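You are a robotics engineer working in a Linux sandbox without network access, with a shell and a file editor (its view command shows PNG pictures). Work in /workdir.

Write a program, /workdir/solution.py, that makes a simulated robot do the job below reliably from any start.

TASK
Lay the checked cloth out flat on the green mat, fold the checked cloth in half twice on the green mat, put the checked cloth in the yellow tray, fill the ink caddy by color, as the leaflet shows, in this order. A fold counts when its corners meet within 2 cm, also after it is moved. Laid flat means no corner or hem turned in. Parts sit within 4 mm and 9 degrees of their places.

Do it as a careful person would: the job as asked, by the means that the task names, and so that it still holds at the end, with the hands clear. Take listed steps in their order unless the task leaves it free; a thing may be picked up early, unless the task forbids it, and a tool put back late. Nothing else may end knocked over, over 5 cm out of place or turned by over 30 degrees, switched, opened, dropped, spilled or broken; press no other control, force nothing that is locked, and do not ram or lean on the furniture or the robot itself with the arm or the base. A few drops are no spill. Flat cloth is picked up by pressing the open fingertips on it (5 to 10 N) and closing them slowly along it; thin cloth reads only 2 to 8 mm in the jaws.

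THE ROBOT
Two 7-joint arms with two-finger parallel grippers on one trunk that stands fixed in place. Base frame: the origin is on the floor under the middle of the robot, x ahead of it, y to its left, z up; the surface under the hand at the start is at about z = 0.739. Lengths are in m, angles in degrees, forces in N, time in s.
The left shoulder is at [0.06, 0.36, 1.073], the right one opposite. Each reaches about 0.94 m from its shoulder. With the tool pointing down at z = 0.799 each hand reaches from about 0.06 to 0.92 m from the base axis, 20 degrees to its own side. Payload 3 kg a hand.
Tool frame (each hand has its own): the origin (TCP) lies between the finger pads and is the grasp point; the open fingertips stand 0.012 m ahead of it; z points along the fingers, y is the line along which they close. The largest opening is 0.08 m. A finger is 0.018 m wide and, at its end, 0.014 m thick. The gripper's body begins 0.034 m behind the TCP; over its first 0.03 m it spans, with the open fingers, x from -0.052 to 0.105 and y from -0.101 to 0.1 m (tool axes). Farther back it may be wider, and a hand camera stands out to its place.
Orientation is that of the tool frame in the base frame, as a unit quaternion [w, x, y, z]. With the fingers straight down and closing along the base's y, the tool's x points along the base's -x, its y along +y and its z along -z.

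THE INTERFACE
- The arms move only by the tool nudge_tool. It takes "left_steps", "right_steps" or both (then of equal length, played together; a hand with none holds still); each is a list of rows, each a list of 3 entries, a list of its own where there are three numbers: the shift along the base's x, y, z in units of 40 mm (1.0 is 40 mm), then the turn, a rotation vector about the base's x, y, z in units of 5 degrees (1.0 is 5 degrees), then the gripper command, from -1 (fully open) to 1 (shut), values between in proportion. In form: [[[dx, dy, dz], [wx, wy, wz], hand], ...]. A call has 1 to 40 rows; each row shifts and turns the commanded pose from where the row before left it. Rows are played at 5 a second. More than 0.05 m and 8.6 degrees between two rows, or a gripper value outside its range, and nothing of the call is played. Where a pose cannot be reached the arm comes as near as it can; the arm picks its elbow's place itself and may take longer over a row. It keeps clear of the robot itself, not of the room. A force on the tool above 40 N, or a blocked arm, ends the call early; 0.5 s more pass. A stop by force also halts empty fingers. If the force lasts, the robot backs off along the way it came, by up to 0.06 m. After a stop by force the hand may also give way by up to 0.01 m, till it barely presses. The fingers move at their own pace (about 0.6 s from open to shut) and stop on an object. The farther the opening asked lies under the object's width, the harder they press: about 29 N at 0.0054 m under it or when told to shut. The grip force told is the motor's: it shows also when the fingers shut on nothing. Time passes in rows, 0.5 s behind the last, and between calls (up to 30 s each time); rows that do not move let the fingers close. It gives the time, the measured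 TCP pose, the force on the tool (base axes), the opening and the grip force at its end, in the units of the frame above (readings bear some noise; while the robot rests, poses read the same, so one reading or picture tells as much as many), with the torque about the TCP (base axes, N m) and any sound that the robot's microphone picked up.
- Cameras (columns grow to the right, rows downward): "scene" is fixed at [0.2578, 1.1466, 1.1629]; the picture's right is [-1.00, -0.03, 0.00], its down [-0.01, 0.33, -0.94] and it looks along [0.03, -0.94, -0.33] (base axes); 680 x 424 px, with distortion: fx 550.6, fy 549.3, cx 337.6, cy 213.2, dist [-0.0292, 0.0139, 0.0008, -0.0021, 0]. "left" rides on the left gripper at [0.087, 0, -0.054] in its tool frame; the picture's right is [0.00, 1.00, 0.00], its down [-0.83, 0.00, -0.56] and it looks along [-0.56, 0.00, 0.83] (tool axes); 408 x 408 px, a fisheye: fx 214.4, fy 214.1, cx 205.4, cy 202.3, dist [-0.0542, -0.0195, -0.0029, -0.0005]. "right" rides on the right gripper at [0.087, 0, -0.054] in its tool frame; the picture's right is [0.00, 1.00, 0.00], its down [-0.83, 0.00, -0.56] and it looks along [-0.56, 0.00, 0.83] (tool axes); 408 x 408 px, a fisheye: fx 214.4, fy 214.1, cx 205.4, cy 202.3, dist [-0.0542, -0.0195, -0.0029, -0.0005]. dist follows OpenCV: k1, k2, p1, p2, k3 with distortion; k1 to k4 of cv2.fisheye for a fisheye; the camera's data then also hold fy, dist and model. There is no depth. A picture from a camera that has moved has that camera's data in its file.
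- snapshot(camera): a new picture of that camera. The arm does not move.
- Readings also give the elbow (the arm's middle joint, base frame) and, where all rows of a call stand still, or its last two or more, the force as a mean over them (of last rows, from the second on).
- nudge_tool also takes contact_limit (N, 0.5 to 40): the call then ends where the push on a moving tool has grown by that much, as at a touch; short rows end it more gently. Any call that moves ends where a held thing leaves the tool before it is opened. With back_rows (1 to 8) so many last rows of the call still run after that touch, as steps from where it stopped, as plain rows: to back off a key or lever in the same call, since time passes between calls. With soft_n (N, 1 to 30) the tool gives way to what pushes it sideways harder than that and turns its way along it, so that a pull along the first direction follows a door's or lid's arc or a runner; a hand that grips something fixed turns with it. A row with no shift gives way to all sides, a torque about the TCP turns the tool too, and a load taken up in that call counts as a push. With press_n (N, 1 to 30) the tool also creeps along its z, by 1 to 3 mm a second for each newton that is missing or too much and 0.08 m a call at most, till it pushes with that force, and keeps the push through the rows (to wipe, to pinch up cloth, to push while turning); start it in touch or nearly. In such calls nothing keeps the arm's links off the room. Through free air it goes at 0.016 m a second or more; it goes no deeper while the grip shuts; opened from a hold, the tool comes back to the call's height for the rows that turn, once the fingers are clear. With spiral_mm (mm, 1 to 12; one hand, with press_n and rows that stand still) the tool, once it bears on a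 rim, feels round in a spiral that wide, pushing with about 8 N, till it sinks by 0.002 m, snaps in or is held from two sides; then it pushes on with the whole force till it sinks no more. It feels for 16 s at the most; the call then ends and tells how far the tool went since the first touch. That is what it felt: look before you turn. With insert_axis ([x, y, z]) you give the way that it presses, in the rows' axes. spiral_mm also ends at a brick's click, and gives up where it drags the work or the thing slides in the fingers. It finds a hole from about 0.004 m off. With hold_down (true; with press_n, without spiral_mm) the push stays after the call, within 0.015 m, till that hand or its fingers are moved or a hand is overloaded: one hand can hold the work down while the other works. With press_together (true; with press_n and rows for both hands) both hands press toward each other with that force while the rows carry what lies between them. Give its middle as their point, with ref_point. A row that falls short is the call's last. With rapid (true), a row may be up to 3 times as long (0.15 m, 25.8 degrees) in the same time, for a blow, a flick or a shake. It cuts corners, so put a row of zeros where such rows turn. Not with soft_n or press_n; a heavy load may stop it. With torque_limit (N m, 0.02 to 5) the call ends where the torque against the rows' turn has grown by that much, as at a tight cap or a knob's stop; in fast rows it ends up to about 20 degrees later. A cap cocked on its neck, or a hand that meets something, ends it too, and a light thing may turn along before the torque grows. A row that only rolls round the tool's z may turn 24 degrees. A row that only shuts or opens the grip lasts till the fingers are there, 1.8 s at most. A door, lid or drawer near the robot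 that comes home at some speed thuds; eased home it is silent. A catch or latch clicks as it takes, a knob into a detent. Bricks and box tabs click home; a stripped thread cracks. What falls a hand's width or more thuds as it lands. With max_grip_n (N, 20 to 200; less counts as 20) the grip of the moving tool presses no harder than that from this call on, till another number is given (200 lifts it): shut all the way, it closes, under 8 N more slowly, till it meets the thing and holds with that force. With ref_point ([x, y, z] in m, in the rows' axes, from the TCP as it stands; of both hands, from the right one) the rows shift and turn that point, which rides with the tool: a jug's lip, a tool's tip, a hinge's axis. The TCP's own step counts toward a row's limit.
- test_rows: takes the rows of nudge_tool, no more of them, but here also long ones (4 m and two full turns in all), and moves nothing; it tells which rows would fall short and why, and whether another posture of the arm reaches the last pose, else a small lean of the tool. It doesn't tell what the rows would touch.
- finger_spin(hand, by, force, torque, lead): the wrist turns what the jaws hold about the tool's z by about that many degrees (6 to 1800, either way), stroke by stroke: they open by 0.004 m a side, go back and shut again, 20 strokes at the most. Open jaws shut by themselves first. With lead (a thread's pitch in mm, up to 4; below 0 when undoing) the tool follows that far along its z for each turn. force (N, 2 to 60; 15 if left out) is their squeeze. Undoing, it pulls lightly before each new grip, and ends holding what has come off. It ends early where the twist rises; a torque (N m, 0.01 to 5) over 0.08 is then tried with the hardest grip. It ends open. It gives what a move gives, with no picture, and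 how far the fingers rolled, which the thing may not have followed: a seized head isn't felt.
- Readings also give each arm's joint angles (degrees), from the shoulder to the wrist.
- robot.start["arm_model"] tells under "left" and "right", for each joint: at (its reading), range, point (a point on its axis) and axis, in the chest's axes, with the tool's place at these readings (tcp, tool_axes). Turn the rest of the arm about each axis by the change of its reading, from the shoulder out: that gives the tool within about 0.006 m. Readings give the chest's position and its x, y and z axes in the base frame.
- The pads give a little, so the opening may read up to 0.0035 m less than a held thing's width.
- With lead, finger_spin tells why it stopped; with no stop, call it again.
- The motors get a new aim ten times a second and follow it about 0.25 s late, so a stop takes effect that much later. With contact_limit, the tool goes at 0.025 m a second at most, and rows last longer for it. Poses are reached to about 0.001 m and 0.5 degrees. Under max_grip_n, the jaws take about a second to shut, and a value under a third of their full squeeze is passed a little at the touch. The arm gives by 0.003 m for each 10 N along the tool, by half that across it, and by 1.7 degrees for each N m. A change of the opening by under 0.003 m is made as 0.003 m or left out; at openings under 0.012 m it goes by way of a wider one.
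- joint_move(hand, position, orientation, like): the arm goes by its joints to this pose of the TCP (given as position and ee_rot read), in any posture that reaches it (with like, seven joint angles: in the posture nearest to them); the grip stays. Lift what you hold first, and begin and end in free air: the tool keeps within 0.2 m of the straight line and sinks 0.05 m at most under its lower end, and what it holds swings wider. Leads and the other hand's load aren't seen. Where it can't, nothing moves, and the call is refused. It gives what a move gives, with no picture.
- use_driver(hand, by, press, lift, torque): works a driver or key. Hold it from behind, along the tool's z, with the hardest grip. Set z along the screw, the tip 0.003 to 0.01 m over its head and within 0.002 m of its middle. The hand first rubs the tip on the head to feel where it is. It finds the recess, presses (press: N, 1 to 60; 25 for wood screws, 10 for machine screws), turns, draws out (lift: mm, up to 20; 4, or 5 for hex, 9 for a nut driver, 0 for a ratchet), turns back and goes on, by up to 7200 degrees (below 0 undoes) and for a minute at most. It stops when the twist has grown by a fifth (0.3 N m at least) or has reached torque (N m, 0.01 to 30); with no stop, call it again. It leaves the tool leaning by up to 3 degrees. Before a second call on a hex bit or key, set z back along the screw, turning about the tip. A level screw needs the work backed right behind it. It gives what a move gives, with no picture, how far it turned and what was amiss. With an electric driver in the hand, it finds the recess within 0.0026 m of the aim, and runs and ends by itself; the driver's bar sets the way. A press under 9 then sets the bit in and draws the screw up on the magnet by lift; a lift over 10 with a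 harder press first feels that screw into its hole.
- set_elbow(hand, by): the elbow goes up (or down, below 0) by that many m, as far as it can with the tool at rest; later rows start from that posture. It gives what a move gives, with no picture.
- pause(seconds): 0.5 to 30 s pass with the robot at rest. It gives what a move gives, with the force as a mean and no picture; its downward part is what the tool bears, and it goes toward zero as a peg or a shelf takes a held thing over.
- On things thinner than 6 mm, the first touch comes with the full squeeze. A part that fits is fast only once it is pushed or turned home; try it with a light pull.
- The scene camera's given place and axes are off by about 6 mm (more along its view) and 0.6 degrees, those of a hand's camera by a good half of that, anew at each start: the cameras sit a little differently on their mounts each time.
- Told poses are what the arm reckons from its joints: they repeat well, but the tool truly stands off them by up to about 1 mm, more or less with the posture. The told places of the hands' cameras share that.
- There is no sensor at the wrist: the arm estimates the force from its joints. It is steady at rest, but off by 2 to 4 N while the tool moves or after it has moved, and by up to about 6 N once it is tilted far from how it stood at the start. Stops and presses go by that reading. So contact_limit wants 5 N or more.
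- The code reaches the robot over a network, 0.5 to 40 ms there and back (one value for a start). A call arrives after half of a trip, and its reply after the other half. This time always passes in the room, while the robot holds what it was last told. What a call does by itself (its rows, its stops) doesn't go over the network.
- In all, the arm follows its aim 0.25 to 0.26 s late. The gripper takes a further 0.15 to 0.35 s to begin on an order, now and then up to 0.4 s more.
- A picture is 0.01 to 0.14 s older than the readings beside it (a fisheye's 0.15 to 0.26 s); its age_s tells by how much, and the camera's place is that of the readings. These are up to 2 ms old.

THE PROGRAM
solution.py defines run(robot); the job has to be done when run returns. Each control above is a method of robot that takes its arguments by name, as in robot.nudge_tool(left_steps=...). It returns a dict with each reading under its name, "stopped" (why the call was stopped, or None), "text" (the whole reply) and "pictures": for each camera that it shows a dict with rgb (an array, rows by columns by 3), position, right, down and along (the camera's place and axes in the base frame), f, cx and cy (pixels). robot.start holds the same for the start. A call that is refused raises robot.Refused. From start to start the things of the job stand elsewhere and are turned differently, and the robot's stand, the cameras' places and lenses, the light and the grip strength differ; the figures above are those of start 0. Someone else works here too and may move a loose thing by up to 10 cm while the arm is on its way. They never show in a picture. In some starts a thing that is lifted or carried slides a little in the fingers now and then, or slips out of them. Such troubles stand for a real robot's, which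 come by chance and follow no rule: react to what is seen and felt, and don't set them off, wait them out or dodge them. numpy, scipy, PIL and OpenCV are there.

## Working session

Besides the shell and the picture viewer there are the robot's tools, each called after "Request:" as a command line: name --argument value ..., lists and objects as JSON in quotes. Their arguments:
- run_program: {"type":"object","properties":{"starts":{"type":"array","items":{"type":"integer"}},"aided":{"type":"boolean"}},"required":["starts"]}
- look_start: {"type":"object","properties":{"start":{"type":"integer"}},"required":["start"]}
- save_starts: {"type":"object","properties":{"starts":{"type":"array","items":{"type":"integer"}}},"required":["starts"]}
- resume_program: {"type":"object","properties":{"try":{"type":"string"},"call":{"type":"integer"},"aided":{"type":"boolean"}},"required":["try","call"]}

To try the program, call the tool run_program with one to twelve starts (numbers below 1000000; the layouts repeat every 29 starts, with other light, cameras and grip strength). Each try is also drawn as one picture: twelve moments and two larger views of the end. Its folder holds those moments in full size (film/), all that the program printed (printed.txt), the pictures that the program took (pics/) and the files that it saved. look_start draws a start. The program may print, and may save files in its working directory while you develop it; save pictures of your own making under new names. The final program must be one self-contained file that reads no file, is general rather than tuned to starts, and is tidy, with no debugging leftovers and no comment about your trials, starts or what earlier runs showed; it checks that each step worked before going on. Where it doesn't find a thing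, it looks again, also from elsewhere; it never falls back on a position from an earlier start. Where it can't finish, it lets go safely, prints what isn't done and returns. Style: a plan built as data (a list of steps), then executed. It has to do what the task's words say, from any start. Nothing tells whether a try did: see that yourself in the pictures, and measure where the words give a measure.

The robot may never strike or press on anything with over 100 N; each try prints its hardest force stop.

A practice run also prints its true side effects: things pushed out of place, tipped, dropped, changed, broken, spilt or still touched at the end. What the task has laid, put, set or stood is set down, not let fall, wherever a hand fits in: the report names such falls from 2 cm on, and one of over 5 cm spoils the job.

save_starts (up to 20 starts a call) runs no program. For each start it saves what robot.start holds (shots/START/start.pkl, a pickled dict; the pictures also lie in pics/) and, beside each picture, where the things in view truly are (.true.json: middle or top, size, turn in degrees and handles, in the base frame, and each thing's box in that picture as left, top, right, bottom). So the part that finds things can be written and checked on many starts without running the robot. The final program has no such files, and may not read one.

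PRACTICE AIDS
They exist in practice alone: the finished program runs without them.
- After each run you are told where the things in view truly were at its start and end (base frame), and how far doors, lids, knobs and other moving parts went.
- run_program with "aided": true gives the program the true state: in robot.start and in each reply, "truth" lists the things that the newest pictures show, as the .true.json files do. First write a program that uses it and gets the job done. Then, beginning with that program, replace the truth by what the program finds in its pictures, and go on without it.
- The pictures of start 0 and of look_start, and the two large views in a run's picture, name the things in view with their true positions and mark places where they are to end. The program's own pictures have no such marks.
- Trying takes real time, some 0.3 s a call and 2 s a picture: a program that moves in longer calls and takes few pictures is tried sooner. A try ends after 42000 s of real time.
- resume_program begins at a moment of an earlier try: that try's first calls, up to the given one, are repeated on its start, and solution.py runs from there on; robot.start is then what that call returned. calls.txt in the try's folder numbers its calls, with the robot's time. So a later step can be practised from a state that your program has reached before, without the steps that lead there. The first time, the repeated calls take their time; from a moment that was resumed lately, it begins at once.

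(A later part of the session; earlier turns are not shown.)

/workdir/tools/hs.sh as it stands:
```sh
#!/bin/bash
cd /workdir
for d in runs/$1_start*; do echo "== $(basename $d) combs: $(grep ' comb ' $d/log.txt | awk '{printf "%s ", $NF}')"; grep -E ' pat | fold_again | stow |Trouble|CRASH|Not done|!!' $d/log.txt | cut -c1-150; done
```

Request:
run_program --starts '[1338,1367,1396,1425,1454,1349,1378,1407,1436,1465,1494,1523]' --aided true

```text
start 1338: the program ran to its end; ended at 550 s after 346 calls; force stops 0; side effects: none; picture: runs/198_start1338/film.png
truly, at the start (base frame, m): checked cloth middle [0.459, 0.283, 0.761], its own corners [[0.43, 0.4, 0.743], [0.415, 0.201, 0.745], [0.528, 0.315, 0.743], [0.445, 0.331, 0.752]], 25% lying open; green mat top [0.61, -0.038, 0.744], turned -83.0 degrees; yellow tray top [0.729, 0.317, 0.746], turned -102.0 degrees; pink ink cube middle [0.5, -0.355, 0.753], turned -6.0 degrees; pink dauber middle [0.592, -0.385, 0.768], turned -74.0 degrees; pink ink refill middle [0.61, -0.32, 0.772], turned -174.0 degrees; yellow ink cube middle [0.474, -0.425, 0.753], turned 15.0 degrees; yellow dauber middle [0.569, -0.329, 0.768], turned -80.0 degrees; yellow ink refill middle [0.499, -0.478, 0.772], turned 162.0 degrees; blue ink cube middle [0.558, -0.269, 0.753], turned 104.0 degrees; blue dauber middle [0.641, -0.384, 0.768], turned 95.0 degrees; blue ink refill middle [0.518, -0.402, 0.772], turned 6.0 degrees; yellow tray middle [0.729, 0.317, 0.756], turned -102.0 degrees; oak ink caddy middle [0.744, -0.349, 0.753], turned -83.0 degrees; folded blue baby t-shirt middle [0.537, 0.552, 0.771]; folded blue baby t-shirt middle [0.532, 0.546, 0.752]
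truly, at the end (base frame, m): checked cloth middle [0.733, 0.316, 0.754], its own corners [[0.648, 0.258, 0.75], [0.658, 0.263, 0.752], [0.649, 0.265, 0.753], [0.655, 0.26, 0.749]], 26% lying open; green mat top [0.61, -0.038, 0.744], turned -83.0 degrees; yellow tray top [0.729, 0.317, 0.746], turned -102.0 degrees; pink ink cube middle [0.5, -0.355, 0.753], turned -6.0 degrees; pink dauber middle [0.592, -0.385, 0.768], turned -74.0 degrees; pink ink refill middle [0.61, -0.32, 0.772], turned -174.0 degrees; yellow ink cube middle [0.474, -0.425, 0.753], turned 15.0 degrees; yellow dauber middle [0.569, -0.329, 0.768], turned -80.0 degrees; yellow ink refill middle [0.499, -0.478, 0.772], turned 162.0 degrees; blue ink cube middle [0.558, -0.269, 0.753], turned 104.0 degrees; blue dauber middle [0.641, -0.384, 0.768], turned 95.0 degrees; blue ink refill middle [0.518, -0.402, 0.772], turned 6.0 degrees; folded blue baby t-shirt middle [0.537, 0.552, 0.771]; folded blue baby t-shirt middle [0.532, 0.546, 0.752]; yellow tray middle [0.729, 0.317, 0.756], turned -102.0 degrees

start 1367: the program ran to its end; ended at 563 s after 346 calls; force stops 0; side effects: none; picture: runs/198_start1367/film.png
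truly, at the start (base frame, m): checked cloth middle [0.459, 0.283, 0.761], its own corners [[0.43, 0.4, 0.743], [0.415, 0.201, 0.745], [0.528, 0.315, 0.743], [0.445, 0.331, 0.752]], 25% lying open; green mat top [0.61, -0.038, 0.744], turned -83.0 degrees; yellow tray top [0.729, 0.317, 0.746], turned -102.0 degrees; pink ink cube middle [0.5, -0.355, 0.753], turned -6.0 degrees; pink dauber middle [0.592, -0.385, 0.768], turned -74.0 degrees; pink ink refill middle [0.61, -0.32, 0.772], turned -174.0 degrees; yellow ink cube middle [0.474, -0.425, 0.753], turned 15.0 degrees; yellow dauber middle [0.569, -0.329, 0.768], turned -80.0 degrees; yellow ink refill middle [0.499, -0.478, 0.772], turned 162.0 degrees; blue ink cube middle [0.558, -0.269, 0.753], turned 104.0 degrees; blue dauber middle [0.641, -0.384, 0.768], turned 95.0 degrees; blue ink refill middle [0.518, -0.402, 0.772], turned 6.0 degrees; oak ink caddy middle [0.744, -0.349, 0.753], turned -83.0 degrees; yellow tray middle [0.729, 0.317, 0.756], turned -102.0 degrees
truly, at the end (base frame, m): checked cloth middle [0.731, 0.314, 0.753], its own corners [[0.647, 0.254, 0.749], [0.657, 0.254, 0.751], [0.649, 0.264, 0.752], [0.655, 0.259, 0.747]], 26% lying open; green mat top [0.61, -0.038, 0.744], turned -83.0 degrees; yellow tray top [0.729, 0.317, 0.746], turned -102.0 degrees; pink ink cube middle [0.5, -0.355, 0.753], turned -6.0 degrees; pink dauber middle [0.592, -0.385, 0.768], turned -74.0 degrees; pink ink refill middle [0.61, -0.32, 0.772], turned -174.0 degrees; yellow ink cube middle [0.474, -0.425, 0.753], turned 15.0 degrees; yellow dauber middle [0.569, -0.329, 0.768], turned -80.0 degrees; yellow ink refill middle [0.499, -0.478, 0.772], turned 162.0 degrees; blue ink cube middle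 [0.558, -0.269, 0.753], turned 104.0 degrees; blue dauber middle [0.641, -0.384, 0.768], turned 95.0 degrees; blue ink refill middle [0.518, -0.402, 0.772], turned 6.0 degrees; folded blue baby t-shirt middle [0.537, 0.552, 0.771]; folded blue baby t-shirt middle [0.532, 0.546, 0.752]; yellow tray middle [0.729, 0.317, 0.756], turned -102.0 degrees

start 1396: the program ran to its end; ended at 547 s after 344 calls; force stops 0; side effects: none; picture: runs/198_start1396/film.png
truly, at the start (base frame, m): checked cloth middle [0.459, 0.283, 0.761], its own corners [[0.43, 0.4, 0.743], [0.415, 0.201, 0.745], [0.528, 0.315, 0.743], [0.445, 0.331, 0.752]], 25% lying open; green mat top [0.61, -0.038, 0.744], turned -83.0 degrees; yellow tray top [0.729, 0.317, 0.746], turned -102.0 degrees; pink ink cube middle [0.5, -0.355, 0.753], turned -6.0 degrees; pink dauber middle [0.592, -0.385, 0.768], turned -74.0 degrees; pink ink refill middle [0.61, -0.32, 0.772], turned -174.0 degrees; yellow ink cube middle [0.474, -0.425, 0.753], turned 15.0 degrees; yellow dauber middle [0.569, -0.329, 0.768], turned -80.0 degrees; yellow ink refill middle [0.499, -0.478, 0.772], turned 162.0 degrees; blue ink cube middle [0.558, -0.269, 0.753], turned 104.0 degrees; blue dauber middle [0.641, -0.384, 0.768], turned 95.0 degrees; blue ink refill middle [0.518, -0.402, 0.772], turned 6.0 degrees; yellow tray middle [0.729, 0.317, 0.756], turned -102.0 degrees; oak ink caddy middle [0.744, -0.349, 0.753], turned -83.0 degrees; folded blue baby t-shirt middle [0.537, 0.552, 0.771]; folded blue baby t-shirt middle [0.532, 0.546, 0.752]
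truly, at the end (base frame, m): checked cloth middle [0.733, 0.319, 0.754], its own corners [[0.658, 0.259, 0.749], [0.658, 0.267, 0.751], [0.655, 0.272, 0.752], [0.654, 0.266, 0.747]], 24% lying open; green mat top [0.61, -0.038, 0.744], turned -83.0 degrees; yellow tray top [0.729, 0.317, 0.746], turned -102.0 degrees; pink ink cube middle [0.5, -0.355, 0.753], turned -6.0 degrees; pink dauber middle [0.592, -0.385, 0.768], turned -74.0 degrees; pink ink refill middle [0.61, -0.32, 0.772], turned -174.0 degrees; yellow ink cube middle [0.474, -0.425, 0.753], turned 15.0 degrees; yellow dauber middle [0.569, -0.329, 0.768], turned -80.0 degrees; yellow ink refill middle [0.499, -0.478, 0.772], turned 162.0 degrees; blue ink cube middle [0.558, -0.269, 0.753], turned 104.0 degrees; blue dauber middle [0.641, -0.384, 0.768], turned 95.0 degrees; blue ink refill middle [0.518, -0.402, 0.772], turned 6.0 degrees; folded blue baby t-shirt middle [0.537, 0.552, 0.771]; folded blue baby t-shirt middle [0.532, 0.546, 0.752]; yellow tray middle [0.729, 0.317, 0.756], turned -102.0 degrees

start 1425: the program ran to its end; ended at 558 s after 345 calls; force stops 0; side effects: none; picture: runs/198_start1425/film.png
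truly, at the start (base frame, m): checked cloth middle [0.459, 0.283, 0.761], its own corners [[0.43, 0.4, 0.743], [0.415, 0.201, 0.745], [0.528, 0.315, 0.743], [0.445, 0.331, 0.752]], 25% lying open; green mat top [0.61, -0.038, 0.744], turned -83.0 degrees; yellow tray top [0.729, 0.317, 0.746], turned -102.0 degrees; pink ink cube middle [0.5, -0.355, 0.753], turned -6.0 degrees; pink dauber middle [0.592, -0.385, 0.768], turned -74.0 degrees; pink ink refill middle [0.61, -0.32, 0.772], turned -174.0 degrees; yellow ink cube middle [0.474, -0.425, 0.753], turned 15.0 degrees; yellow dauber middle [0.569, -0.329, 0.768], turned -80.0 degrees; yellow ink refill middle [0.499, -0.478, 0.772], turned 162.0 degrees; blue ink cube middle [0.558, -0.269, 0.753], turned 104.0 degrees; blue dauber middle [0.641, -0.384, 0.768], turned 95.0 degrees; blue ink refill middle [0.518, -0.402, 0.772], turned 6.0 degrees; yellow tray middle [0.729, 0.317, 0.756], turned -102.0 degrees; oak ink caddy middle [0.744, -0.349, 0.753], turned -83.0 degrees; ink caddy leaflet middle [0.929, -0.032, 0.875], turned -89.0 degrees
truly, at the end (base frame, m): checked cloth middle [0.729, 0.315, 0.755], its own corners [[0.646, 0.261, 0.757], [0.648, 0.265, 0.757], [0.646, 0.276, 0.753], [0.65, 0.282, 0.757]], 23% lying open; green mat top [0.61, -0.038, 0.744], turned -83.0 degrees; yellow tray top [0.729, 0.317, 0.746], turned -102.0 degrees; pink ink cube middle [0.5, -0.355, 0.753], turned -6.0 degrees; pink dauber middle [0.592, -0.385, 0.768], turned -74.0 degrees; pink ink refill middle [0.61, -0.32, 0.772], turned -174.0 degrees; yellow ink cube middle [0.474, -0.425, 0.753], turned 15.0 degrees; yellow dauber middle [0.569, -0.329, 0.768], turned -80.0 degrees; yellow ink refill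 middle [0.499, -0.478, 0.772], turned 162.0 degrees; blue ink cube middle [0.558, -0.269, 0.753], turned 104.0 degrees; blue dauber middle [0.641, -0.384, 0.768], turned 95.0 degrees; blue ink refill middle [0.518, -0.402, 0.772], turned 6.0 degrees; folded blue baby t-shirt middle [0.537, 0.552, 0.771]; folded blue baby t-shirt middle [0.532, 0.546, 0.752]; yellow tray middle [0.729, 0.317, 0.756], turned -102.0 degrees

start 1454: the program ran to its end; ended at 570 s after 348 calls; force stops 0; side effects: none; picture: runs/198_start1454/film.png
truly, at the start (base frame, m): checked cloth middle [0.459, 0.283, 0.761], its own corners [[0.43, 0.4, 0.743], [0.415, 0.201, 0.745], [0.528, 0.315, 0.743], [0.445, 0.331, 0.752]], 25% lying open; green mat top [0.61, -0.038, 0.744], turned -83.0 degrees; yellow tray top [0.729, 0.317, 0.746], turned -102.0 degrees; pink ink cube middle [0.5, -0.355, 0.753], turned -6.0 degrees; pink dauber middle [0.592, -0.385, 0.768], turned -74.0 degrees; pink ink refill middle [0.61, -0.32, 0.772], turned -174.0 degrees; yellow ink cube middle [0.474, -0.425, 0.753], turned 15.0 degrees; yellow dauber middle [0.569, -0.329, 0.768], turned -80.0 degrees; yellow ink refill middle [0.499, -0.478, 0.772], turned 162.0 degrees; blue ink cube middle [0.558, -0.269, 0.753], turned 104.0 degrees; blue dauber middle [0.641, -0.384, 0.768], turned 95.0 degrees; blue ink refill middle [0.518, -0.402, 0.772], turned 6.0 degrees; oak ink caddy middle [0.744, -0.349, 0.753], turned -83.0 degrees; yellow tray middle [0.729, 0.317, 0.756], turned -102.0 degrees; ink caddy leaflet middle [0.929, -0.032, 0.875], turned -89.0 degrees
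truly, at the end (base frame, m): checked cloth middle [0.739, 0.315, 0.756], its own corners [[0.659, 0.254, 0.747], [0.667, 0.266, 0.751], [0.661, 0.262, 0.752], [0.655, 0.27, 0.755]], 28% lying open; green mat top [0.61, -0.038, 0.744], turned -83.0 degrees; yellow tray top [0.729, 0.317, 0.746], turned -102.0 degrees; pink ink cube middle [0.5, -0.355, 0.753], turned -6.0 degrees; pink dauber middle [0.592, -0.385, 0.768], turned -74.0 degrees; pink ink refill middle [0.61, -0.32, 0.772], turned -174.0 degrees; yellow ink cube middle [0.474, -0.425, 0.753], turned 15.0 degrees; yellow dauber middle [0.569, -0.329, 0.768], turned -80.0 degrees; yellow ink refill middle [0.499, -0.478, 0.772], turned 162.0 degrees; blue ink cube middle [0.558, -0.269, 0.753], turned 104.0 degrees; blue dauber middle [0.641, -0.384, 0.768], turned 95.0 degrees; blue ink refill middle [0.518, -0.402, 0.772], turned 6.0 degrees; folded blue baby t-shirt middle [0.537, 0.552, 0.771]; folded blue baby t-shirt middle [0.532, 0.546, 0.752]; yellow tray middle [0.729, 0.317, 0.756], turned -102.0 degrees

start 1349: the program ran to its end; ended at 494 s after 322 calls; force stops 0; side effects: none; picture: runs/198_start1349/film.png
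truly, at the start (base frame, m): checked cloth middle [0.547, 0.201, 0.765], its own corners [[0.527, 0.331, 0.75], [0.519, 0.13, 0.749], [0.642, 0.208, 0.747], [0.578, 0.262, 0.747]], 26% lying open; green mat top [0.688, -0.1, 0.749], turned -86.0 degrees; yellow tray top [0.824, 0.239, 0.751], turned -95.0 degrees; pink ink cube middle [0.557, -0.442, 0.757], turned 174.0 degrees; pink dauber middle [0.677, -0.5, 0.773], turned -111.0 degrees; pink ink refill middle [0.663, -0.362, 0.777], turned -86.0 degrees; yellow ink cube middle [0.575, -0.513, 0.757], turned -66.0 degrees; yellow dauber middle [0.609, -0.378, 0.773], turned -64.0 degrees; yellow ink refill middle [0.675, -0.407, 0.777], turned -60.0 degrees; blue ink cube middle [0.546, -0.364, 0.757], turned -92.0 degrees; blue dauber middle [0.627, -0.434, 0.773], turned -62.0 degrees; blue ink refill middle [0.638, -0.322, 0.777], turned -125.0 degrees; oak ink caddy middle [0.807, -0.418, 0.758], turned -86.0 degrees
truly, at the end (base frame, m): checked cloth middle [0.833, 0.235, 0.761], its own corners [[0.772, 0.172, 0.751], [0.757, 0.177, 0.751], [0.752, 0.179, 0.761], [0.769, 0.181, 0.761]], 23% lying open; green mat top [0.688, -0.1, 0.749], turned -86.0 degrees; yellow tray top [0.824, 0.239, 0.751], turned -95.0 degrees; pink ink cube middle [0.557, -0.442, 0.757], turned 174.0 degrees; pink dauber middle [0.677, -0.5, 0.773], turned -111.0 degrees; pink ink refill middle [0.663, -0.362, 0.777], turned -86.0 degrees; yellow ink cube middle [0.575, -0.513, 0.757], turned -66.0 degrees; yellow dauber middle [0.609, -0.378, 0.773], turned -64.0 degrees; yellow ink refill middle [0.675, -0.407, 0.777], turned -60.0 degrees; blue ink cube middle [0.546, -0.364, 0.757], turned -92.0 degrees; blue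 dauber middle [0.627, -0.434, 0.773], turned -62.0 degrees; blue ink refill middle [0.638, -0.322, 0.777], turned -125.0 degrees; folded blue baby t-shirt middle [0.645, 0.493, 0.775]; folded blue baby t-shirt middle [0.64, 0.486, 0.756]

start 1378: the program ran to its end; ended at 668 s after 429 calls; force stops 0; side effects: none; picture: runs/198_start1378/film.png
truly, at the start (base frame, m): checked cloth middle [0.547, 0.201, 0.765], its own corners [[0.527, 0.331, 0.75], [0.519, 0.13, 0.749], [0.642, 0.208, 0.747], [0.578, 0.262, 0.747]], 26% lying open; green mat top [0.688, -0.1, 0.749], turned -86.0 degrees; yellow tray top [0.824, 0.239, 0.751], turned -95.0 degrees; pink ink cube middle [0.557, -0.442, 0.757], turned 174.0 degrees; pink dauber middle [0.677, -0.5, 0.773], turned -111.0 degrees; pink ink refill middle [0.663, -0.362, 0.777], turned -86.0 degrees; yellow ink cube middle [0.575, -0.513, 0.757], turned -66.0 degrees; yellow dauber middle [0.609, -0.378, 0.773], turned -64.0 degrees; yellow ink refill middle [0.675, -0.407, 0.777], turned -60.0 degrees; blue ink cube middle [0.546, -0.364, 0.757], turned -92.0 degrees; blue dauber middle [0.627, -0.434, 0.773], turned -62.0 degrees; blue ink refill middle [0.638, -0.322, 0.777], turned -125.0 degrees; yellow tray middle [0.824, 0.239, 0.761], turned -95.0 degrees; folded blue baby t-shirt middle [0.645, 0.493, 0.775]; folded blue baby t-shirt middle [0.64, 0.486, 0.756]
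truly, at the end (base frame, m): checked cloth middle [0.824, 0.24, 0.759], its own corners [[0.744, 0.171, 0.753], [0.753, 0.175, 0.755], [0.755, 0.18, 0.758], [0.749, 0.196, 0.759]], 24% lying open; green mat top [0.688, -0.1, 0.749], turned -86.0 degrees; yellow tray top [0.824, 0.239, 0.751], turned -95.0 degrees; pink ink cube middle [0.557, -0.442, 0.757], turned 174.0 degrees; pink dauber middle [0.677, -0.5, 0.773], turned -111.0 degrees; pink ink refill middle [0.663, -0.362, 0.777], turned -86.0 degrees; yellow ink cube middle [0.575, -0.513, 0.757], turned -66.0 degrees; yellow dauber middle [0.609, -0.378, 0.773], turned -64.0 degrees; yellow ink refill middle [0.675, -0.407, 0.777], turned -60.0 degrees; blue ink cube middle [0.546, -0.364, 0.757], turned -92.0 degrees; blue dauber middle [0.627, -0.434, 0.773], turned -62.0 degrees; blue ink refill middle [0.638, -0.322, 0.777], turned -125.0 degrees; folded blue baby t-shirt middle [0.645, 0.493, 0.775]; folded blue baby t-shirt middle [0.64, 0.486, 0.756]

start 1407: the program ran to its end; ended at 493 s after 322 calls; force stops 0; side effects: none; picture: runs/198_start1407/film.png
truly, at the start (base frame, m): checked cloth middle [0.547, 0.201, 0.765], its own corners [[0.527, 0.331, 0.75], [0.519, 0.13, 0.749], [0.642, 0.208, 0.747], [0.578, 0.262, 0.747]], 26% lying open; green mat top [0.688, -0.1, 0.749], turned -86.0 degrees; yellow tray top [0.824, 0.239, 0.751], turned -95.0 degrees; pink ink cube middle [0.557, -0.442, 0.757], turned 174.0 degrees; pink dauber middle [0.677, -0.5, 0.773], turned -111.0 degrees; pink ink refill middle [0.663, -0.362, 0.777], turned -86.0 degrees; yellow ink cube middle [0.575, -0.513, 0.757], turned -66.0 degrees; yellow dauber middle [0.609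, -0.378, 0.773], turned -64.0 degrees; yellow ink refill middle [0.675, -0.407, 0.777], turned -60.0 degrees; blue ink cube middle [0.546, -0.364, 0.757], turned -92.0 degrees; blue dauber middle [0.627, -0.434, 0.773], turned -62.0 degrees; blue ink refill middle [0.638, -0.322, 0.777], turned -125.0 degrees; yellow tray middle [0.824, 0.239, 0.761], turned -95.0 degrees; folded blue baby t-shirt middle [0.645, 0.493, 0.775]; folded blue baby t-shirt middle [0.64, 0.486, 0.756]
truly, at the end (base frame, m): checked cloth middle [0.828, 0.241, 0.757], its own corners [[0.749, 0.177, 0.758], [0.756, 0.186, 0.752], [0.759, 0.188, 0.754], [0.755, 0.174, 0.754]], 25% lying open; green mat top [0.688, -0.1, 0.749], turned -86.0 degrees; yellow tray top [0.824, 0.239, 0.751], turned -95.0 degrees; pink ink cube middle [0.557, -0.442, 0.757], turned 174.0 degrees; pink dauber middle [0.677, -0.5, 0.773], turned -111.0 degrees; pink ink refill middle [0.663, -0.362, 0.777], turned -86.0 degrees; yellow ink cube middle [0.575, -0.513, 0.757], turned -66.0 degrees; yellow dauber middle [0.609, -0.378, 0.773], turned -64.0 degrees; yellow ink refill middle [0.675, -0.407, 0.777], turned -60.0 degrees; blue ink cube middle [0.546, -0.364, 0.757], turned -92.0 degrees; blue dauber middle [0.627, -0.434, 0.773], turned -62.0 degrees; blue ink refill middle [0.638, -0.322, 0.777], turned -125.0 degrees; folded blue baby t-shirt middle [0.645, 0.493, 0.775]; folded blue baby t-shirt middle [0.64, 0.486, 0.756]

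start 1436: the program ran to its end; ended at 661 s after 429 calls; force stops 1, the hardest at 41 N; side effects: none; picture: runs/198_start1436/film.png
truly, at the start (base frame, m): checked cloth middle [0.547, 0.201, 0.765], its own corners [[0.527, 0.331, 0.75], [0.519, 0.13, 0.749], [0.642, 0.207, 0.747], [0.578, 0.262, 0.747]], 26% lying open; green mat top [0.688, -0.1, 0.749], turned -86.0 degrees; yellow tray top [0.824, 0.239, 0.751], turned -95.0 degrees; pink ink cube middle [0.557, -0.442, 0.757], turned 174.0 degrees; pink dauber middle [0.677, -0.501, 0.773], turned -111.0 degrees; pink ink refill middle [0.663, -0.362, 0.777], turned -86.0 degrees; yellow ink cube middle [0.575, -0.513, 0.757], turned -66.0 degrees; yellow dauber middle [0.609, -0.378, 0.773], turned -64.0 degrees; yellow ink refill middle [0.675, -0.407, 0.777], turned -60.0 degrees; blue ink cube middle [0.546, -0.364, 0.757], turned -92.0 degrees; blue dauber middle [0.627, -0.434, 0.773], turned -62.0 degrees; blue ink refill middle [0.638, -0.322, 0.777], turned -125.0 degrees; oak ink caddy middle [0.806, -0.418, 0.758], turned -86.0 degrees; yellow tray middle [0.824, 0.239, 0.761], turned -95.0 degrees
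truly, at the end (base frame, m): checked cloth middle [0.827, 0.251, 0.763], its own corners [[0.753, 0.196, 0.755], [0.76, 0.205, 0.755], [0.763, 0.179, 0.756], [0.771, 0.183, 0.759]], 23% lying open; green mat top [0.688, -0.1, 0.749], turned -86.0 degrees; yellow tray top [0.824, 0.239, 0.751], turned -95.0 degrees; pink ink cube middle [0.557, -0.442, 0.757], turned 174.0 degrees; pink dauber middle [0.677, -0.501, 0.773], turned -111.0 degrees; pink ink refill middle [0.663, -0.362, 0.777], turned -86.0 degrees; yellow ink cube middle [0.575, -0.513, 0.757], turned -66.0 degrees; yellow dauber middle [0.609, -0.378, 0.773], turned -64.0 degrees; yellow ink refill middle [0.675, -0.407, 0.777], turned -60.0 degrees; blue ink cube middle [0.546, -0.364, 0.757], turned -92.0 degrees; blue dauber middle [0.627, -0.434, 0.773], turned -62.0 degrees; blue ink refill middle [0.638, -0.322, 0.777], turned -125.0 degrees; folded blue baby t-shirt middle [0.645, 0.493, 0.775]; folded blue baby t-shirt middle [0.64, 0.486, 0.756]

start 1465: the program ran to its end; ended at 507 s after 287 calls; force stops 0; side effects: none; picture: runs/198_start1465/film.png
truly, at the start (base frame, m): checked cloth middle [0.547, 0.201, 0.765], its own corners [[0.527, 0.331, 0.75], [0.519, 0.13, 0.749], [0.642, 0.208, 0.747], [0.578, 0.262, 0.747]], 26% lying open; green mat top [0.688, -0.1, 0.749], turned -86.0 degrees; yellow tray top [0.824, 0.239, 0.751], turned -95.0 degrees; pink ink cube middle [0.557, -0.442, 0.757], turned 174.0 degrees; pink dauber middle [0.677, -0.5, 0.773], turned -111.0 degrees; pink ink refill middle [0.663, -0.362, 0.777], turned -86.0 degrees; yellow ink cube middle [0.575, -0.513, 0.757], turned -66.0 degrees; yellow dauber middle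 [0.609, -0.378, 0.773], turned -64.0 degrees; yellow ink refill middle [0.675, -0.407, 0.777], turned -60.0 degrees; blue ink cube middle [0.546, -0.364, 0.757], turned -92.0 degrees; blue dauber middle [0.627, -0.434, 0.773], turned -62.0 degrees; blue ink refill middle [0.638, -0.322, 0.777], turned -125.0 degrees; yellow tray middle [0.824, 0.239, 0.761], turned -95.0 degrees
truly, at the end (base frame, m): checked cloth middle [0.683, -0.071, 0.753], its own corners [[0.594, 0.075, 0.756], [0.617, -0.22, 0.749], [0.617, -0.211, 0.751], [0.616, 0.075, 0.751]], 51% lying open; green mat top [0.688, -0.1, 0.749], turned -86.0 degrees; yellow tray top [0.824, 0.239, 0.751], turned -95.0 degrees; pink ink cube middle [0.557, -0.442, 0.757], turned 174.0 degrees; pink dauber middle [0.677, -0.5, 0.773], turned -111.0 degrees; pink ink refill middle [0.663, -0.362, 0.777], turned -86.0 degrees; yellow ink cube middle [0.575, -0.513, 0.757], turned -66.0 degrees; yellow dauber middle [0.609, -0.378, 0.773], turned -64.0 degrees; yellow ink refill middle [0.675, -0.407, 0.777], turned -60.0 degrees; blue ink cube middle [0.546, -0.364, 0.757], turned -92.0 degrees; blue dauber middle [0.627, -0.434, 0.773], turned -62.0 degrees; blue ink refill middle [0.638, -0.322, 0.777], turned -125.0 degrees; ink caddy leaflet middle [1.036, -0.1, 0.879], turned -99.0 degrees; folded blue baby t-shirt middle [0.645, 0.493, 0.775]; folded blue baby t-shirt middle [0.64, 0.486, 0.756]; yellow tray middle [0.824, 0.239, 0.761], turned -95.0 degrees
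CRASH RuntimeError('too long') [('lay_flat', 1175), ('bring_onto_mat', 1165), ('open_out', 1149), ('_cm', 2432)]

start 1494: the program ran to its end; ended at 530 s after 308 calls; force stops 0; side effects: none; picture: runs/198_start1494/film.png
truly, at the start (base frame, m): checked cloth middle [0.547, 0.201, 0.765], its own corners [[0.527, 0.331, 0.75], [0.519, 0.13, 0.749], [0.642, 0.208, 0.747], [0.578, 0.262, 0.747]], 26% lying open; green mat top [0.688, -0.1, 0.749], turned -86.0 degrees; yellow tray top [0.824, 0.239, 0.751], turned -95.0 degrees; pink ink cube middle [0.557, -0.442, 0.757], turned 174.0 degrees; pink dauber middle [0.677, -0.5, 0.773], turned -111.0 degrees; pink ink refill middle [0.663, -0.362, 0.777], turned -86.0 degrees; yellow ink cube middle [0.575, -0.513, 0.757], turned -66.0 degrees; yellow dauber middle [0.609, -0.378, 0.773], turned -64.0 degrees; yellow ink refill middle [0.675, -0.407, 0.777], turned -60.0 degrees; blue ink cube middle [0.546, -0.364, 0.757], turned -92.0 degrees; blue dauber middle [0.627, -0.434, 0.773], turned -62.0 degrees; blue ink refill middle [0.638, -0.322, 0.777], turned -125.0 degrees; yellow tray middle [0.824, 0.239, 0.761], turned -95.0 degrees; oak ink caddy middle [0.807, -0.418, 0.758], turned -86.0 degrees; folded blue baby t-shirt middle [0.645, 0.493, 0.775]; folded blue baby t-shirt middle [0.64, 0.486, 0.756]
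truly, at the end (base frame, m): checked cloth middle [0.693, -0.081, 0.751], its own corners [[0.829, 0.088, 0.751], [0.532, 0.038, 0.751], [0.625, -0.228, 0.749], [0.849, -0.207, 0.749]], 86% lying open; green mat top [0.688, -0.1, 0.749], turned -86.0 degrees; yellow tray top [0.824, 0.239, 0.751], turned -95.0 degrees; pink ink cube middle [0.557, -0.442, 0.757], turned 174.0 degrees; pink dauber middle [0.677, -0.5, 0.773], turned -111.0 degrees; pink ink refill middle [0.663, -0.362, 0.777], turned -86.0 degrees; yellow ink cube middle [0.575, -0.513, 0.757], turned -66.0 degrees; yellow dauber middle [0.609, -0.378, 0.773], turned -64.0 degrees; yellow ink refill middle [0.675, -0.407, 0.777], turned -60.0 degrees; blue ink cube middle [0.546, -0.364, 0.757], turned -92.0 degrees; blue dauber middle [0.627, -0.434, 0.773], turned -62.0 degrees; blue ink refill middle [0.638, -0.322, 0.777], turned -125.0 degrees; ink caddy leaflet middle [1.036, -0.1, 0.879], turned -99.0 degrees; yellow tray middle [0.824, 0.239, 0.761], turned -95.0 degrees; folded blue baby t-shirt middle [0.645, 0.493, 0.775]; folded blue baby t-shirt middle [0.64, 0.486, 0.756]
CRASH RuntimeError('too long') [('lay_flat', 1175), ('bring_onto_mat', 1165), ('open_out', 1149), ('_cm', 2432)]

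start 1523: the program ran to its end; ended at 618 s after 385 calls; force stops 0; side effects: none; picture: runs/198_start1523/film.png
truly, at the start (base frame, m): checked cloth middle [0.547, 0.201, 0.765], its own corners [[0.527, 0.331, 0.75], [0.519, 0.13, 0.749], [0.642, 0.207, 0.747], [0.578, 0.262, 0.747]], 26% lying open; green mat top [0.688, -0.1, 0.749], turned -86.0 degrees; yellow tray top [0.824, 0.239, 0.751], turned -95.0 degrees; pink ink cube middle [0.557, -0.442, 0.757], turned 174.0 degrees; pink dauber middle [0.677, -0.501, 0.773], turned -111.0 degrees; pink ink refill middle [0.663, -0.362, 0.777], turned -86.0 degrees; yellow ink cube middle [0.575, -0.513, 0.757], turned -66.0 degrees; yellow dauber middle [0.609, -0.378, 0.773], turned -64.0 degrees; yellow ink refill middle [0.675, -0.407, 0.777], turned -60.0 degrees; blue ink cube middle [0.546, -0.364, 0.757], turned -92.0 degrees; blue dauber middle [0.627, -0.434, 0.773], turned -62.0 degrees; blue ink refill middle [0.638, -0.322, 0.777], turned -125.0 degrees; yellow tray middle [0.824, 0.239, 0.761], turned -95.0 degrees; folded blue baby t-shirt middle [0.645, 0.493, 0.775]; folded blue baby t-shirt middle [0.64, 0.486, 0.756]
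truly, at the end (base frame, m): checked cloth middle [0.83, 0.237, 0.758], its own corners [[0.749, 0.176, 0.755], [0.762, 0.178, 0.756], [0.748, 0.189, 0.758], [0.75, 0.195, 0.759]], 24% lying open; green mat top [0.688, -0.1, 0.749], turned -86.0 degrees; yellow tray top [0.824, 0.239, 0.751], turned -95.0 degrees; pink ink cube middle [0.557, -0.442, 0.757], turned 174.0 degrees; pink dauber middle [0.677, -0.501, 0.773], turned -111.0 degrees; pink ink refill middle [0.663, -0.362, 0.777], turned -86.0 degrees; yellow ink cube middle [0.575, -0.513, 0.757], turned -66.0 degrees; yellow dauber middle [0.609, -0.378, 0.773], turned -64.0 degrees; yellow ink refill middle [0.675, -0.407, 0.777], turned -60.0 degrees; blue ink cube middle [0.546, -0.364, 0.757], turned -92.0 degrees; blue dauber middle [0.627, -0.434, 0.773], turned -62.0 degrees; blue ink refill middle [0.638, -0.322, 0.777], turned -125.0 degrees; folded blue baby t-shirt middle [0.645, 0.493, 0.775]; folded blue baby t-shirt middle [0.64, 0.486, 0.756]
```

```bash
cd /workdir; tools/hs.sh 198 | cut -c1-130
```

```text
== 198_start1338 combs: 0.41 0.51 0.57 0.97 
347 c213 #55 pat HALF [[1,1,2],[-11,5,1]] top 17 0.52
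457 c292 #74 fold_again ALL4 12 [[0,-9,1],[3,-10,-3],[5,-11,-1]] x670 top 27 0.26
541 c340 #84 stow ALL4 11 [[-9,0,1],[-2,-4,-3],[-9,-7,-2]] x580 top 33 0.26
== 198_start1349 combs: 0.5 0.94 
290 c190 #49 pat HALF [[-10,1,2],[-16,-6,-1]] top 14 0.5
401 c268 #68 fold_again ALL4 18 [[-4,-4,10],[-4,14,9],[2,10,1]] x756 top 41 0.27
486 c316 #78 stow ALL4 23 [[-5,2,10],[12,5,10],[15,-4,0]] x754 top 32 0.23
== 198_start1367 combs: 0.36 0.49 0.52 0.95 
355 c213 #55 pat HALF [[4,3,2],[-9,0,0]] top 14 0.51
471 c294 #74 fold_again ALL4 13 [[-8,-10,1],[-1,-6,-4],[1,-11,-2]] x676 top 29 0.26
554 c340 #84 stow ALL4 13 [[-10,8,1],[-3,4,-4],[-10,-2,-2]] x580 top 32 0.26
== 198_start1378 combs: 0.48 0.76 0.76 0.74 0.95 
459 c295 #76 pat HALF [[10,7,-1],[5,4,-1]] top 17 0.5
568 c373 #95 fold_again ALL4 24 [[-5,-1,3],[-16,-9,3],[8,-8,0]] x795 top 30 0.26
660 c423 #105 stow ALL4 26 [[2,5,3],[-6,21,4],[-9,-5,-2]] x726 top 27 0.24
== 198_start1396 combs: 0.39 0.51 0.52 0.93 
348 c213 #55 pat HALF [[-7,8,1],[-1,1,2]] top 13 0.52
457 c292 #74 fold_again ALL4 14 [[-4,-5,1],[3,-6,-4],[9,0,-2]] x689 top 26 0.27
539 c338 #84 stow ALL4 14 [[-4,4,1],[-4,-2,-4],[2,-8,-2]] x590 top 24 0.24
== 198_start1407 combs: 0.59 0.93 
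290 c190 #49 pat HALF [[-2,-4,-1],[4,-2,-1]] top 9 0.51
399 c268 #68 fold_again ALL4 15 [[1,7,1],[13,6,0],[10,3,2]] x747 top 21 0.25
484 c316 #78 stow ALL4 15 [[3,2,2],[0,-12,2],[-6,-10,6]] x731 top 23 0.25
== 198_start1425 combs: 0.38 0.49 0.79 0.88 
358 c214 #55 pat HALF [[8,2,-2],[-1,1,-2]] top 10 0.5
468 c293 #74 fold_again ALL4 21 [[-11,-7,1],[-15,-3,5],[4,-8,-2]] x692 top 22 0.26
549 c339 #84 stow ALL4 21 [[-4,10,-4],[-2,17,0],[-1,-4,0]] x578 top 28 0.23
== 198_start1436 combs: 0.47 0.75 0.77 0.8 0.98 
   !! 136.0 _w.slide.drag stopped in row 11 (left hand): the force on the tool passed its limit at 41 N (the readings are from aft
462 c297 #76 pat HALF [[7,6,0],[-7,-3,0]] top 14 0.5
569 c375 #95 fold_again ALL4 27 [[26,4,2],[22,9,3],[5,-7,0]] x735 top 27 0.28
653 c423 #105 stow ALL4 26 [[5,-26,1],[13,-21,4],[-6,-10,0]] x733 top 40 0.23
== 198_start1454 combs: 0.37 0.51 0.56 0.95 
352 c213 #55 pat HALF [[-7,13,-14],[-6,9,1]] top 21 0.53
464 c292 #74 fold_again ALL4 21 [[5,-2,0],[-1,-11,10],[12,-3,-4]] x686 top 32 0.27
561 c342 #84 stow ALL4 18 [[-5,-5,1],[-13,1,4],[-5,-13,-4]] x592 top 31 0.28
== 198_start1465 combs: 0.51 0.86 0.51 0.51 0.51 0.51 0.5 0.51 
301 c192 #49 pat HALF [[25,3,6],[-10,12,-1]] top 17 0.5
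>> CRASH RuntimeError('too long') [('lay_flat', 1175), ('bring_onto_mat', 1165), ('open_out', 1149), ('_cm', 2432)]
== 198_start1494 combs: 0.48 0.72 0.73 0.83 0.85 0.82 0.8 0.86 0.85 
>> CRASH RuntimeError('too long') [('lay_flat', 1175), ('bring_onto_mat', 1165), ('open_out', 1149), ('_cm', 2432)]
== 198_start1523 combs: 0.47 0.75 0.74 0.78 0.95 
415 c253 #64 pat HALF [[12,4,-1],[-1,-4,-2]] top 12 0.51
525 c331 #83 fold_again ALL4 18 [[-8,-13,3],[-11,-13,5],[5,-11,-2]] x774 top 22 0.27
610 c379 #93 stow ALL4 21 [[-15,10,2],[-13,16,3],[-13,-3,-1]] x731 top 26 0.24
```

```bash
cd /workdir && ls && ls src src_bak_1930 && cmp solution.py final_181.py.txt; wc -l solution.py final_181.py.txt; cat tools/build.sh; diff -rq src src_bak_1930
```

```text
__pycache__
exp
final_181.py.txt
pics
runs
shots
solution.py
src
src_bak_0400
src_bak_0904
src_bak_1050
src_bak_1110
src_bak_1130
src_bak_1200
src_bak_1240
src_bak_1340
src_bak_1430
src_bak_1510
src_bak_1600
src_bak_1710
src_bak_1730
src_bak_1930
src_bak_2250
src_exp_2130
src_exp_2245
src_exp_step
start0
tools
v
src:
00_head.py
10_geometry.py
20_camera.py
30_arms.py
40_table.py
50_sight.py
60_cloth.py
66_steps.py
70_parts.py
80_caddy.py
90_plan.py

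src_bak_1930:
00_head.py
10_geometry.py
20_camera.py
30_arms.py
40_table.py
50_sight.py
60_cloth.py
66_steps.py
70_parts.py
80_caddy.py
90_plan.py
solution.py final_181.py.txt differ: byte 35475, line 773
  2442 solution.py
  2200 final_181.py.txt
  4642 total
#!/bin/bash
# build.sh [extra files appended]
cd /workdir; cat src/*.py "$@" > solution.py; cat src/*.py > tools/sol.py
if [ $# -gt 0 ]; then echo 'run = quiet(run)' >> solution.py; fi
python3 -m py_compile solution.py
Files src/50_sight.py and src_bak_1930/50_sight.py differ
Files src/60_cloth.py and src_bak_1930/60_cloth.py differ
Files src/66_steps.py and src_bak_1930/66_steps.py differ
```

```bash
cd /workdir && diff -rq src src_exp_2245; cp src_bak_1930/*.py src/ && tools/build.sh && cmp solution.py final_181.py.txt && echo restored
awk 'length>120' solution.py | wc -l; python3 tools/unused.py
grep -nE "truth|open\(|imwrite|\.save\(|pickle|np\.load|imread" solution.py
ls runs | grep -E "^(17[6-9]|18[0-2])_" | head -60 | while read d; do echo "$d $(find runs/$d -type f -printf '%TH:%TM\n' | sort | sed -n '1p;$p' | xargs)"; done; cat tools/fin2.py
```

```text
restored
0
def run 2196
longest lines [(120, 2003), (120, 1927), (120, 1446), (120, 1368), (120, 1357), (120, 967), (120, 709), (119, 1966), (119, 1947), (119, 1692), (119, 1533), (119, 1490)]
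[]
176_start412 00:00 16:56
176_start413 00:00 17:16
176_start414 00:00 17:15
176_start415 00:00 17:24
176_start416 00:00 17:17
176_start417 00:00 17:13
176_start418 00:00 17:13
176_start419 00:00 17:16
176_start420 00:00 17:13
176_start421 00:00 17:25
176_start422 00:00 17:12
176_start423 00:00 17:13
177_start400 00:00 17:37
177_start403 00:00 17:37
177_start406 00:00 17:37
177_start407 00:00 17:36
177_start408 00:00 17:36
177_start417 00:00 17:36
177_start418 00:00 17:37
177_start423 00:00 17:36
178_start400 00:00 18:19
178_start401 00:00 18:18
178_start402 00:00 18:18
178_start403 00:00 18:18
178_start406 00:00 18:18
178_start407 00:00 18:17
178_start408 00:00 18:17
178_start411 00:00 18:18
178_start415 00:00 18:17
178_start417 00:00 18:18
178_start418 00:00 18:18
178_start423 00:00 18:18
179_start408 00:00 18:28
179_start417 00:00 18:27
180_start400 00:00 18:36
180_start401 00:00 18:36
180_start402 00:00 18:36
180_start403 00:00 18:36
180_start406 00:00 18:36
180_start407 00:00 18:36
180_start411 00:00 18:36
180_start414 00:00 18:36
180_start415 00:00 18:35
180_start418 00:00 18:36
180_start420 00:00 18:36
180_start423 00:00 18:35
181_start424 00:00 19:44
181_start425 00:00 19:50
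181_start426 00:00 19:30
181_start427 00:00 19:50
181_start428 00:00 19:43
181_start429 00:00 19:46
181_start430 00:00 19:42
181_start431 00:00 19:49
181_start432 00:00 19:43
181_start433 00:00 19:30
181_start434 00:00 19:43
181_start435 00:00 19:43
182_start436 00:00 20:14
import re
D={
424:(-105,[[0.659,0.247,0.749],[0.655,0.251,0.756],[0.657,0.241,0.756],[0.664,0.25,0.751]]),
425:(-88,[[0.579,0.353,0.753],[0.579,0.358,0.76],[0.581,0.351,0.757],[0.584,0.357,0.755]]),
427:(-79,[[0.754,0.271,0.743],[0.743,0.276,0.749],[0.746,0.271,0.748],[0.757,0.276,0.746]]),
428:(-96,[[0.784,0.264,0.75],[0.782,0.266,0.756],[0.784,0.261,0.755],[0.791,0.267,0.751]]),
429:(-112,[[0.718,0.306,0.744],[0.721,0.311,0.752],[0.724,0.305,0.751],[0.731,0.303,0.746]]),
430:(-67,[[0.702,0.43,0.74],[0.699,0.426,0.746],[0.706,0.423,0.746],[0.707,0.434,0.741]]),
431:(-96,[[0.604,0.413,0.748],[0.605,0.42,0.754],[0.606,0.415,0.754],[0.611,0.42,0.75]]),
432:(-116,[[0.643,0.443,0.749],[0.641,0.443,0.756],[0.644,0.437,0.755],[0.654,0.443,0.75]]),
434:(-117,[[0.796,0.315,0.744],[0.795,0.322,0.751],[0.792,0.317,0.75],[0.801,0.317,0.746]]),
435:(-79,[[0.54,0.411,0.749],[0.526,0.41,0.755],[0.53,0.406,0.755],[0.538,0.408,0.753]]),
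436:(-98,[[0.564,0.426,0.738],[0.562,0.435,0.747],[0.566,0.431,0.746],[0.575,0.427,0.74]]),
}
exec(open('/workdir/tools/fin.py').read().replace('\nD={','\nD0={'))
```

```bash
cd /workdir && cat src_bak_1930/00_head.py src_bak_1930/90_plan.py; ls tools; nproc
```

```text
"""Lay out, fold twice and stow the checked cloth, then fill the ink caddy by colour.

Lengths are in metres and angles in degrees, in the robot's base frame.
"""
from collections.abc import Callable
from contextlib import suppress
from dataclasses import dataclass, replace
from functools import cache
from itertools import product

import cv2
import numpy as np
from scipy import ndimage
from scipy.optimize import least_squares, minimize
from scipy.spatial import cKDTree
from scipy.spatial.transform import Rotation

HANDS = ("left", "right")
OTHER = {"left": "right", "right": "left"}
SIDE = {"left": 1.0, "right": -1.0}
UP = np.array([0.0, 0.0, 1.0])
ROUGH_TABLE_Z = 0.739
FULL_OPENING = 0.08
FINGERTIP = 0.013
FINGER_WIDTH = 0.018
FINGER_THICKNESS = 0.014
CAMERA = np.array([0.087, 0.0, -0.054])
BODY_CORNERS = np.array(list(product((-0.052, 0.105), (-0.101, 0.101), (-0.034, -0.1))))


class Trouble(Exception):
    """Something did not go as it should."""




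# ---------------------------------------------------------------- the plan

@dataclass
class Step:
    """A step of the job: its goal, how it is done and checked, and how the hands let go if it fails."""
    goal: str
    act: Callable
    holds: Callable
    attempts: int
    let_go: Callable = lambda: None
    spoils_last: bool = False


def make_plan(robot):
    table = Table(Arms(robot))
    cloth, filler = Cloth(table), Filler(table)
    release = cloth.fingers.release
    return [
        Step("find the mat and the table's edge", table.survey, lambda: table.edge is not None, 3),
        Step("lay the cloth out flat on the mat", cloth.lay_flat, cloth.is_flat, 4, release),
        Step("fold the cloth in half", cloth.fold_once, cloth.is_halved, 5, release, spoils_last=True),
        Step("fold the cloth in half again", cloth.fold_again, cloth.is_quartered, 4, release, spoils_last=True),
        Step("put the cloth in the tray", cloth.stow, cloth.is_stowed, 3, release, spoils_last=True),
        Step("fill the ink caddy by colour", filler.fill, filler.caddy.is_filled, 14, filler.release),
        Step("take the hands clear", table.withdraw, table.hands_clear, 2),
    ]


def execute(plan, troubles):
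    """Does the steps in order; after a failure it goes on from the last result that holds. Gives the steps left."""
    def attempt(action):
        try:
            return action()
        except troubles as trouble:
            print(f"Trouble: {trouble}")

    done = 0
    while done < len(plan) and plan[done].attempts:
        step = plan[done]
        step.attempts -= 1
        attempt(step.act)
        attempt(step.let_go)
        if attempt(step.holds):
            print(f"Done: {step.goal}")
            done += 1
        else:
            while plan[done].spoils_last and not attempt(plan[done - 1].holds):
                done -= 1
    return plan[done:]


def run(robot):
    *job, retreat = make_plan(robot)
    troubles = (Trouble, robot.Refused)
    for step in execute(job, troubles) + execute([retreat], troubles):
        print(f"Not done: {step.goal}")
a177.py
b177.py
build.sh
c1.py
c10.py
c177.py
c2.py
c3.py
c4.py
c5.py
c6.py
c7.py
c8.py
c9.py
cd.py
common.py
crop.py
cs.py
d177.py
ed.py
f2.py
fin.py
fin2.py
fin3.py
fm.py
fs.sh
g1.py
g2.py
g3.py
h.py
h2.py
hb.sh
hem.py
hem2.py
hf.py
hp.py
hp.sh
hq.py
hr.sh
hs.sh
hv.py
hv.sh
hv2.py
ik.py
jt.py
lg.sh
o1.py
o2.py
o3.py
o4.py
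o5.py
o6.py
o7.py
o8.py
o9.py
oc.py
off.py
pin.py
pin2.py
pin3.py
plansim.py
pp.py
pv.py
q2.py
q3.py
q4.py
rf.py
rf2.py
rf3.py
rp.py
sg.py
sn.py
sol.py
st.sh
sv.sh
t1.py
t10.py
t11.py
t2.py
t269.py
t3.py
t300.py
t4.py
t402.py
t5.py
t9.py
tc.py
unused.py
z1.py
z2.py
z3.py
z4.py
z5.py
zm.py
2
```

```bash
cd /workdir && cmp solution.py final_181.py.txt && echo "solution.py == tested version"; ls -la --time-style=full-iso final_181.py.txt src_bak_1930 | head -8; for d in runs/181_start* runs/182_start436; do echo "$d $(tail -1 $d/calls.txt | cut -c1-80) | $(grep -c . $d/printed.txt) | $(tail -1 $d/printed.txt)"; done; stat -c '%w %y %n' runs/181_start424 runs/182_start436
```

```text
solution.py == tested version
-rw-r--r-- 1 agent agent 110553 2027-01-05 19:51:21.716294622 +0000 final_181.py.txt

src_bak_1930:
total 140
drwxr-xr-x  2 agent agent  4096 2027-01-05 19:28:32.460795969 +0000 .
drwxr-xr-x 29 agent agent  4096 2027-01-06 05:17:46.441919305 +0000 ..
-rw-r--r--  1 agent agent   967 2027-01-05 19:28:32.460639139 +0000 00_head.py
-rw-r--r--  1 agent agent  5839 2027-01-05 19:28:32.460696369 +0000 10_geometry.py
runs/181_start424 377 644.0 s nudge_tool | 7 | Done: take the hands clear
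runs/181_start425 666 1031.2 s nudge_tool | 10 | Done: take the hands clear
runs/181_start426 58 75.0 s nudge_tool | 11 | Not done: fill the ink caddy by colour
runs/181_start427 625 995.8 s nudge_tool | 10 | Done: take the hands clear
runs/181_start428 384 611.5 s nudge_tool | 7 | Done: take the hands clear
runs/181_start429 542 815.0 s nudge_tool | 9 | Done: take the hands clear
runs/181_start430 336 539.2 s nudge_tool | 7 | Done: take the hands clear
runs/181_start431 633 977.9 s nudge_tool | 9 | Done: take the hands clear
runs/181_start432 372 599.5 s nudge_tool | 7 | Done: take the hands clear
runs/181_start433 68 97.1 s nudge_tool | 11 | Not done: fill the ink caddy by colour
runs/181_start434 373 591.7 s nudge_tool | 8 | Done: take the hands clear
runs/181_start435 350 606.9 s nudge_tool | 7 | Done: take the hands clear
runs/182_start436 657 965.6 s nudge_tool | 11 | Done: take the hands clear
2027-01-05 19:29:22.336231547 +0000 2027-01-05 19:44:22.876274599 +0000 runs/181_start424
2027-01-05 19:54:20.044303147 +0000 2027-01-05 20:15:05.560362691 +0000 runs/182_start436
```

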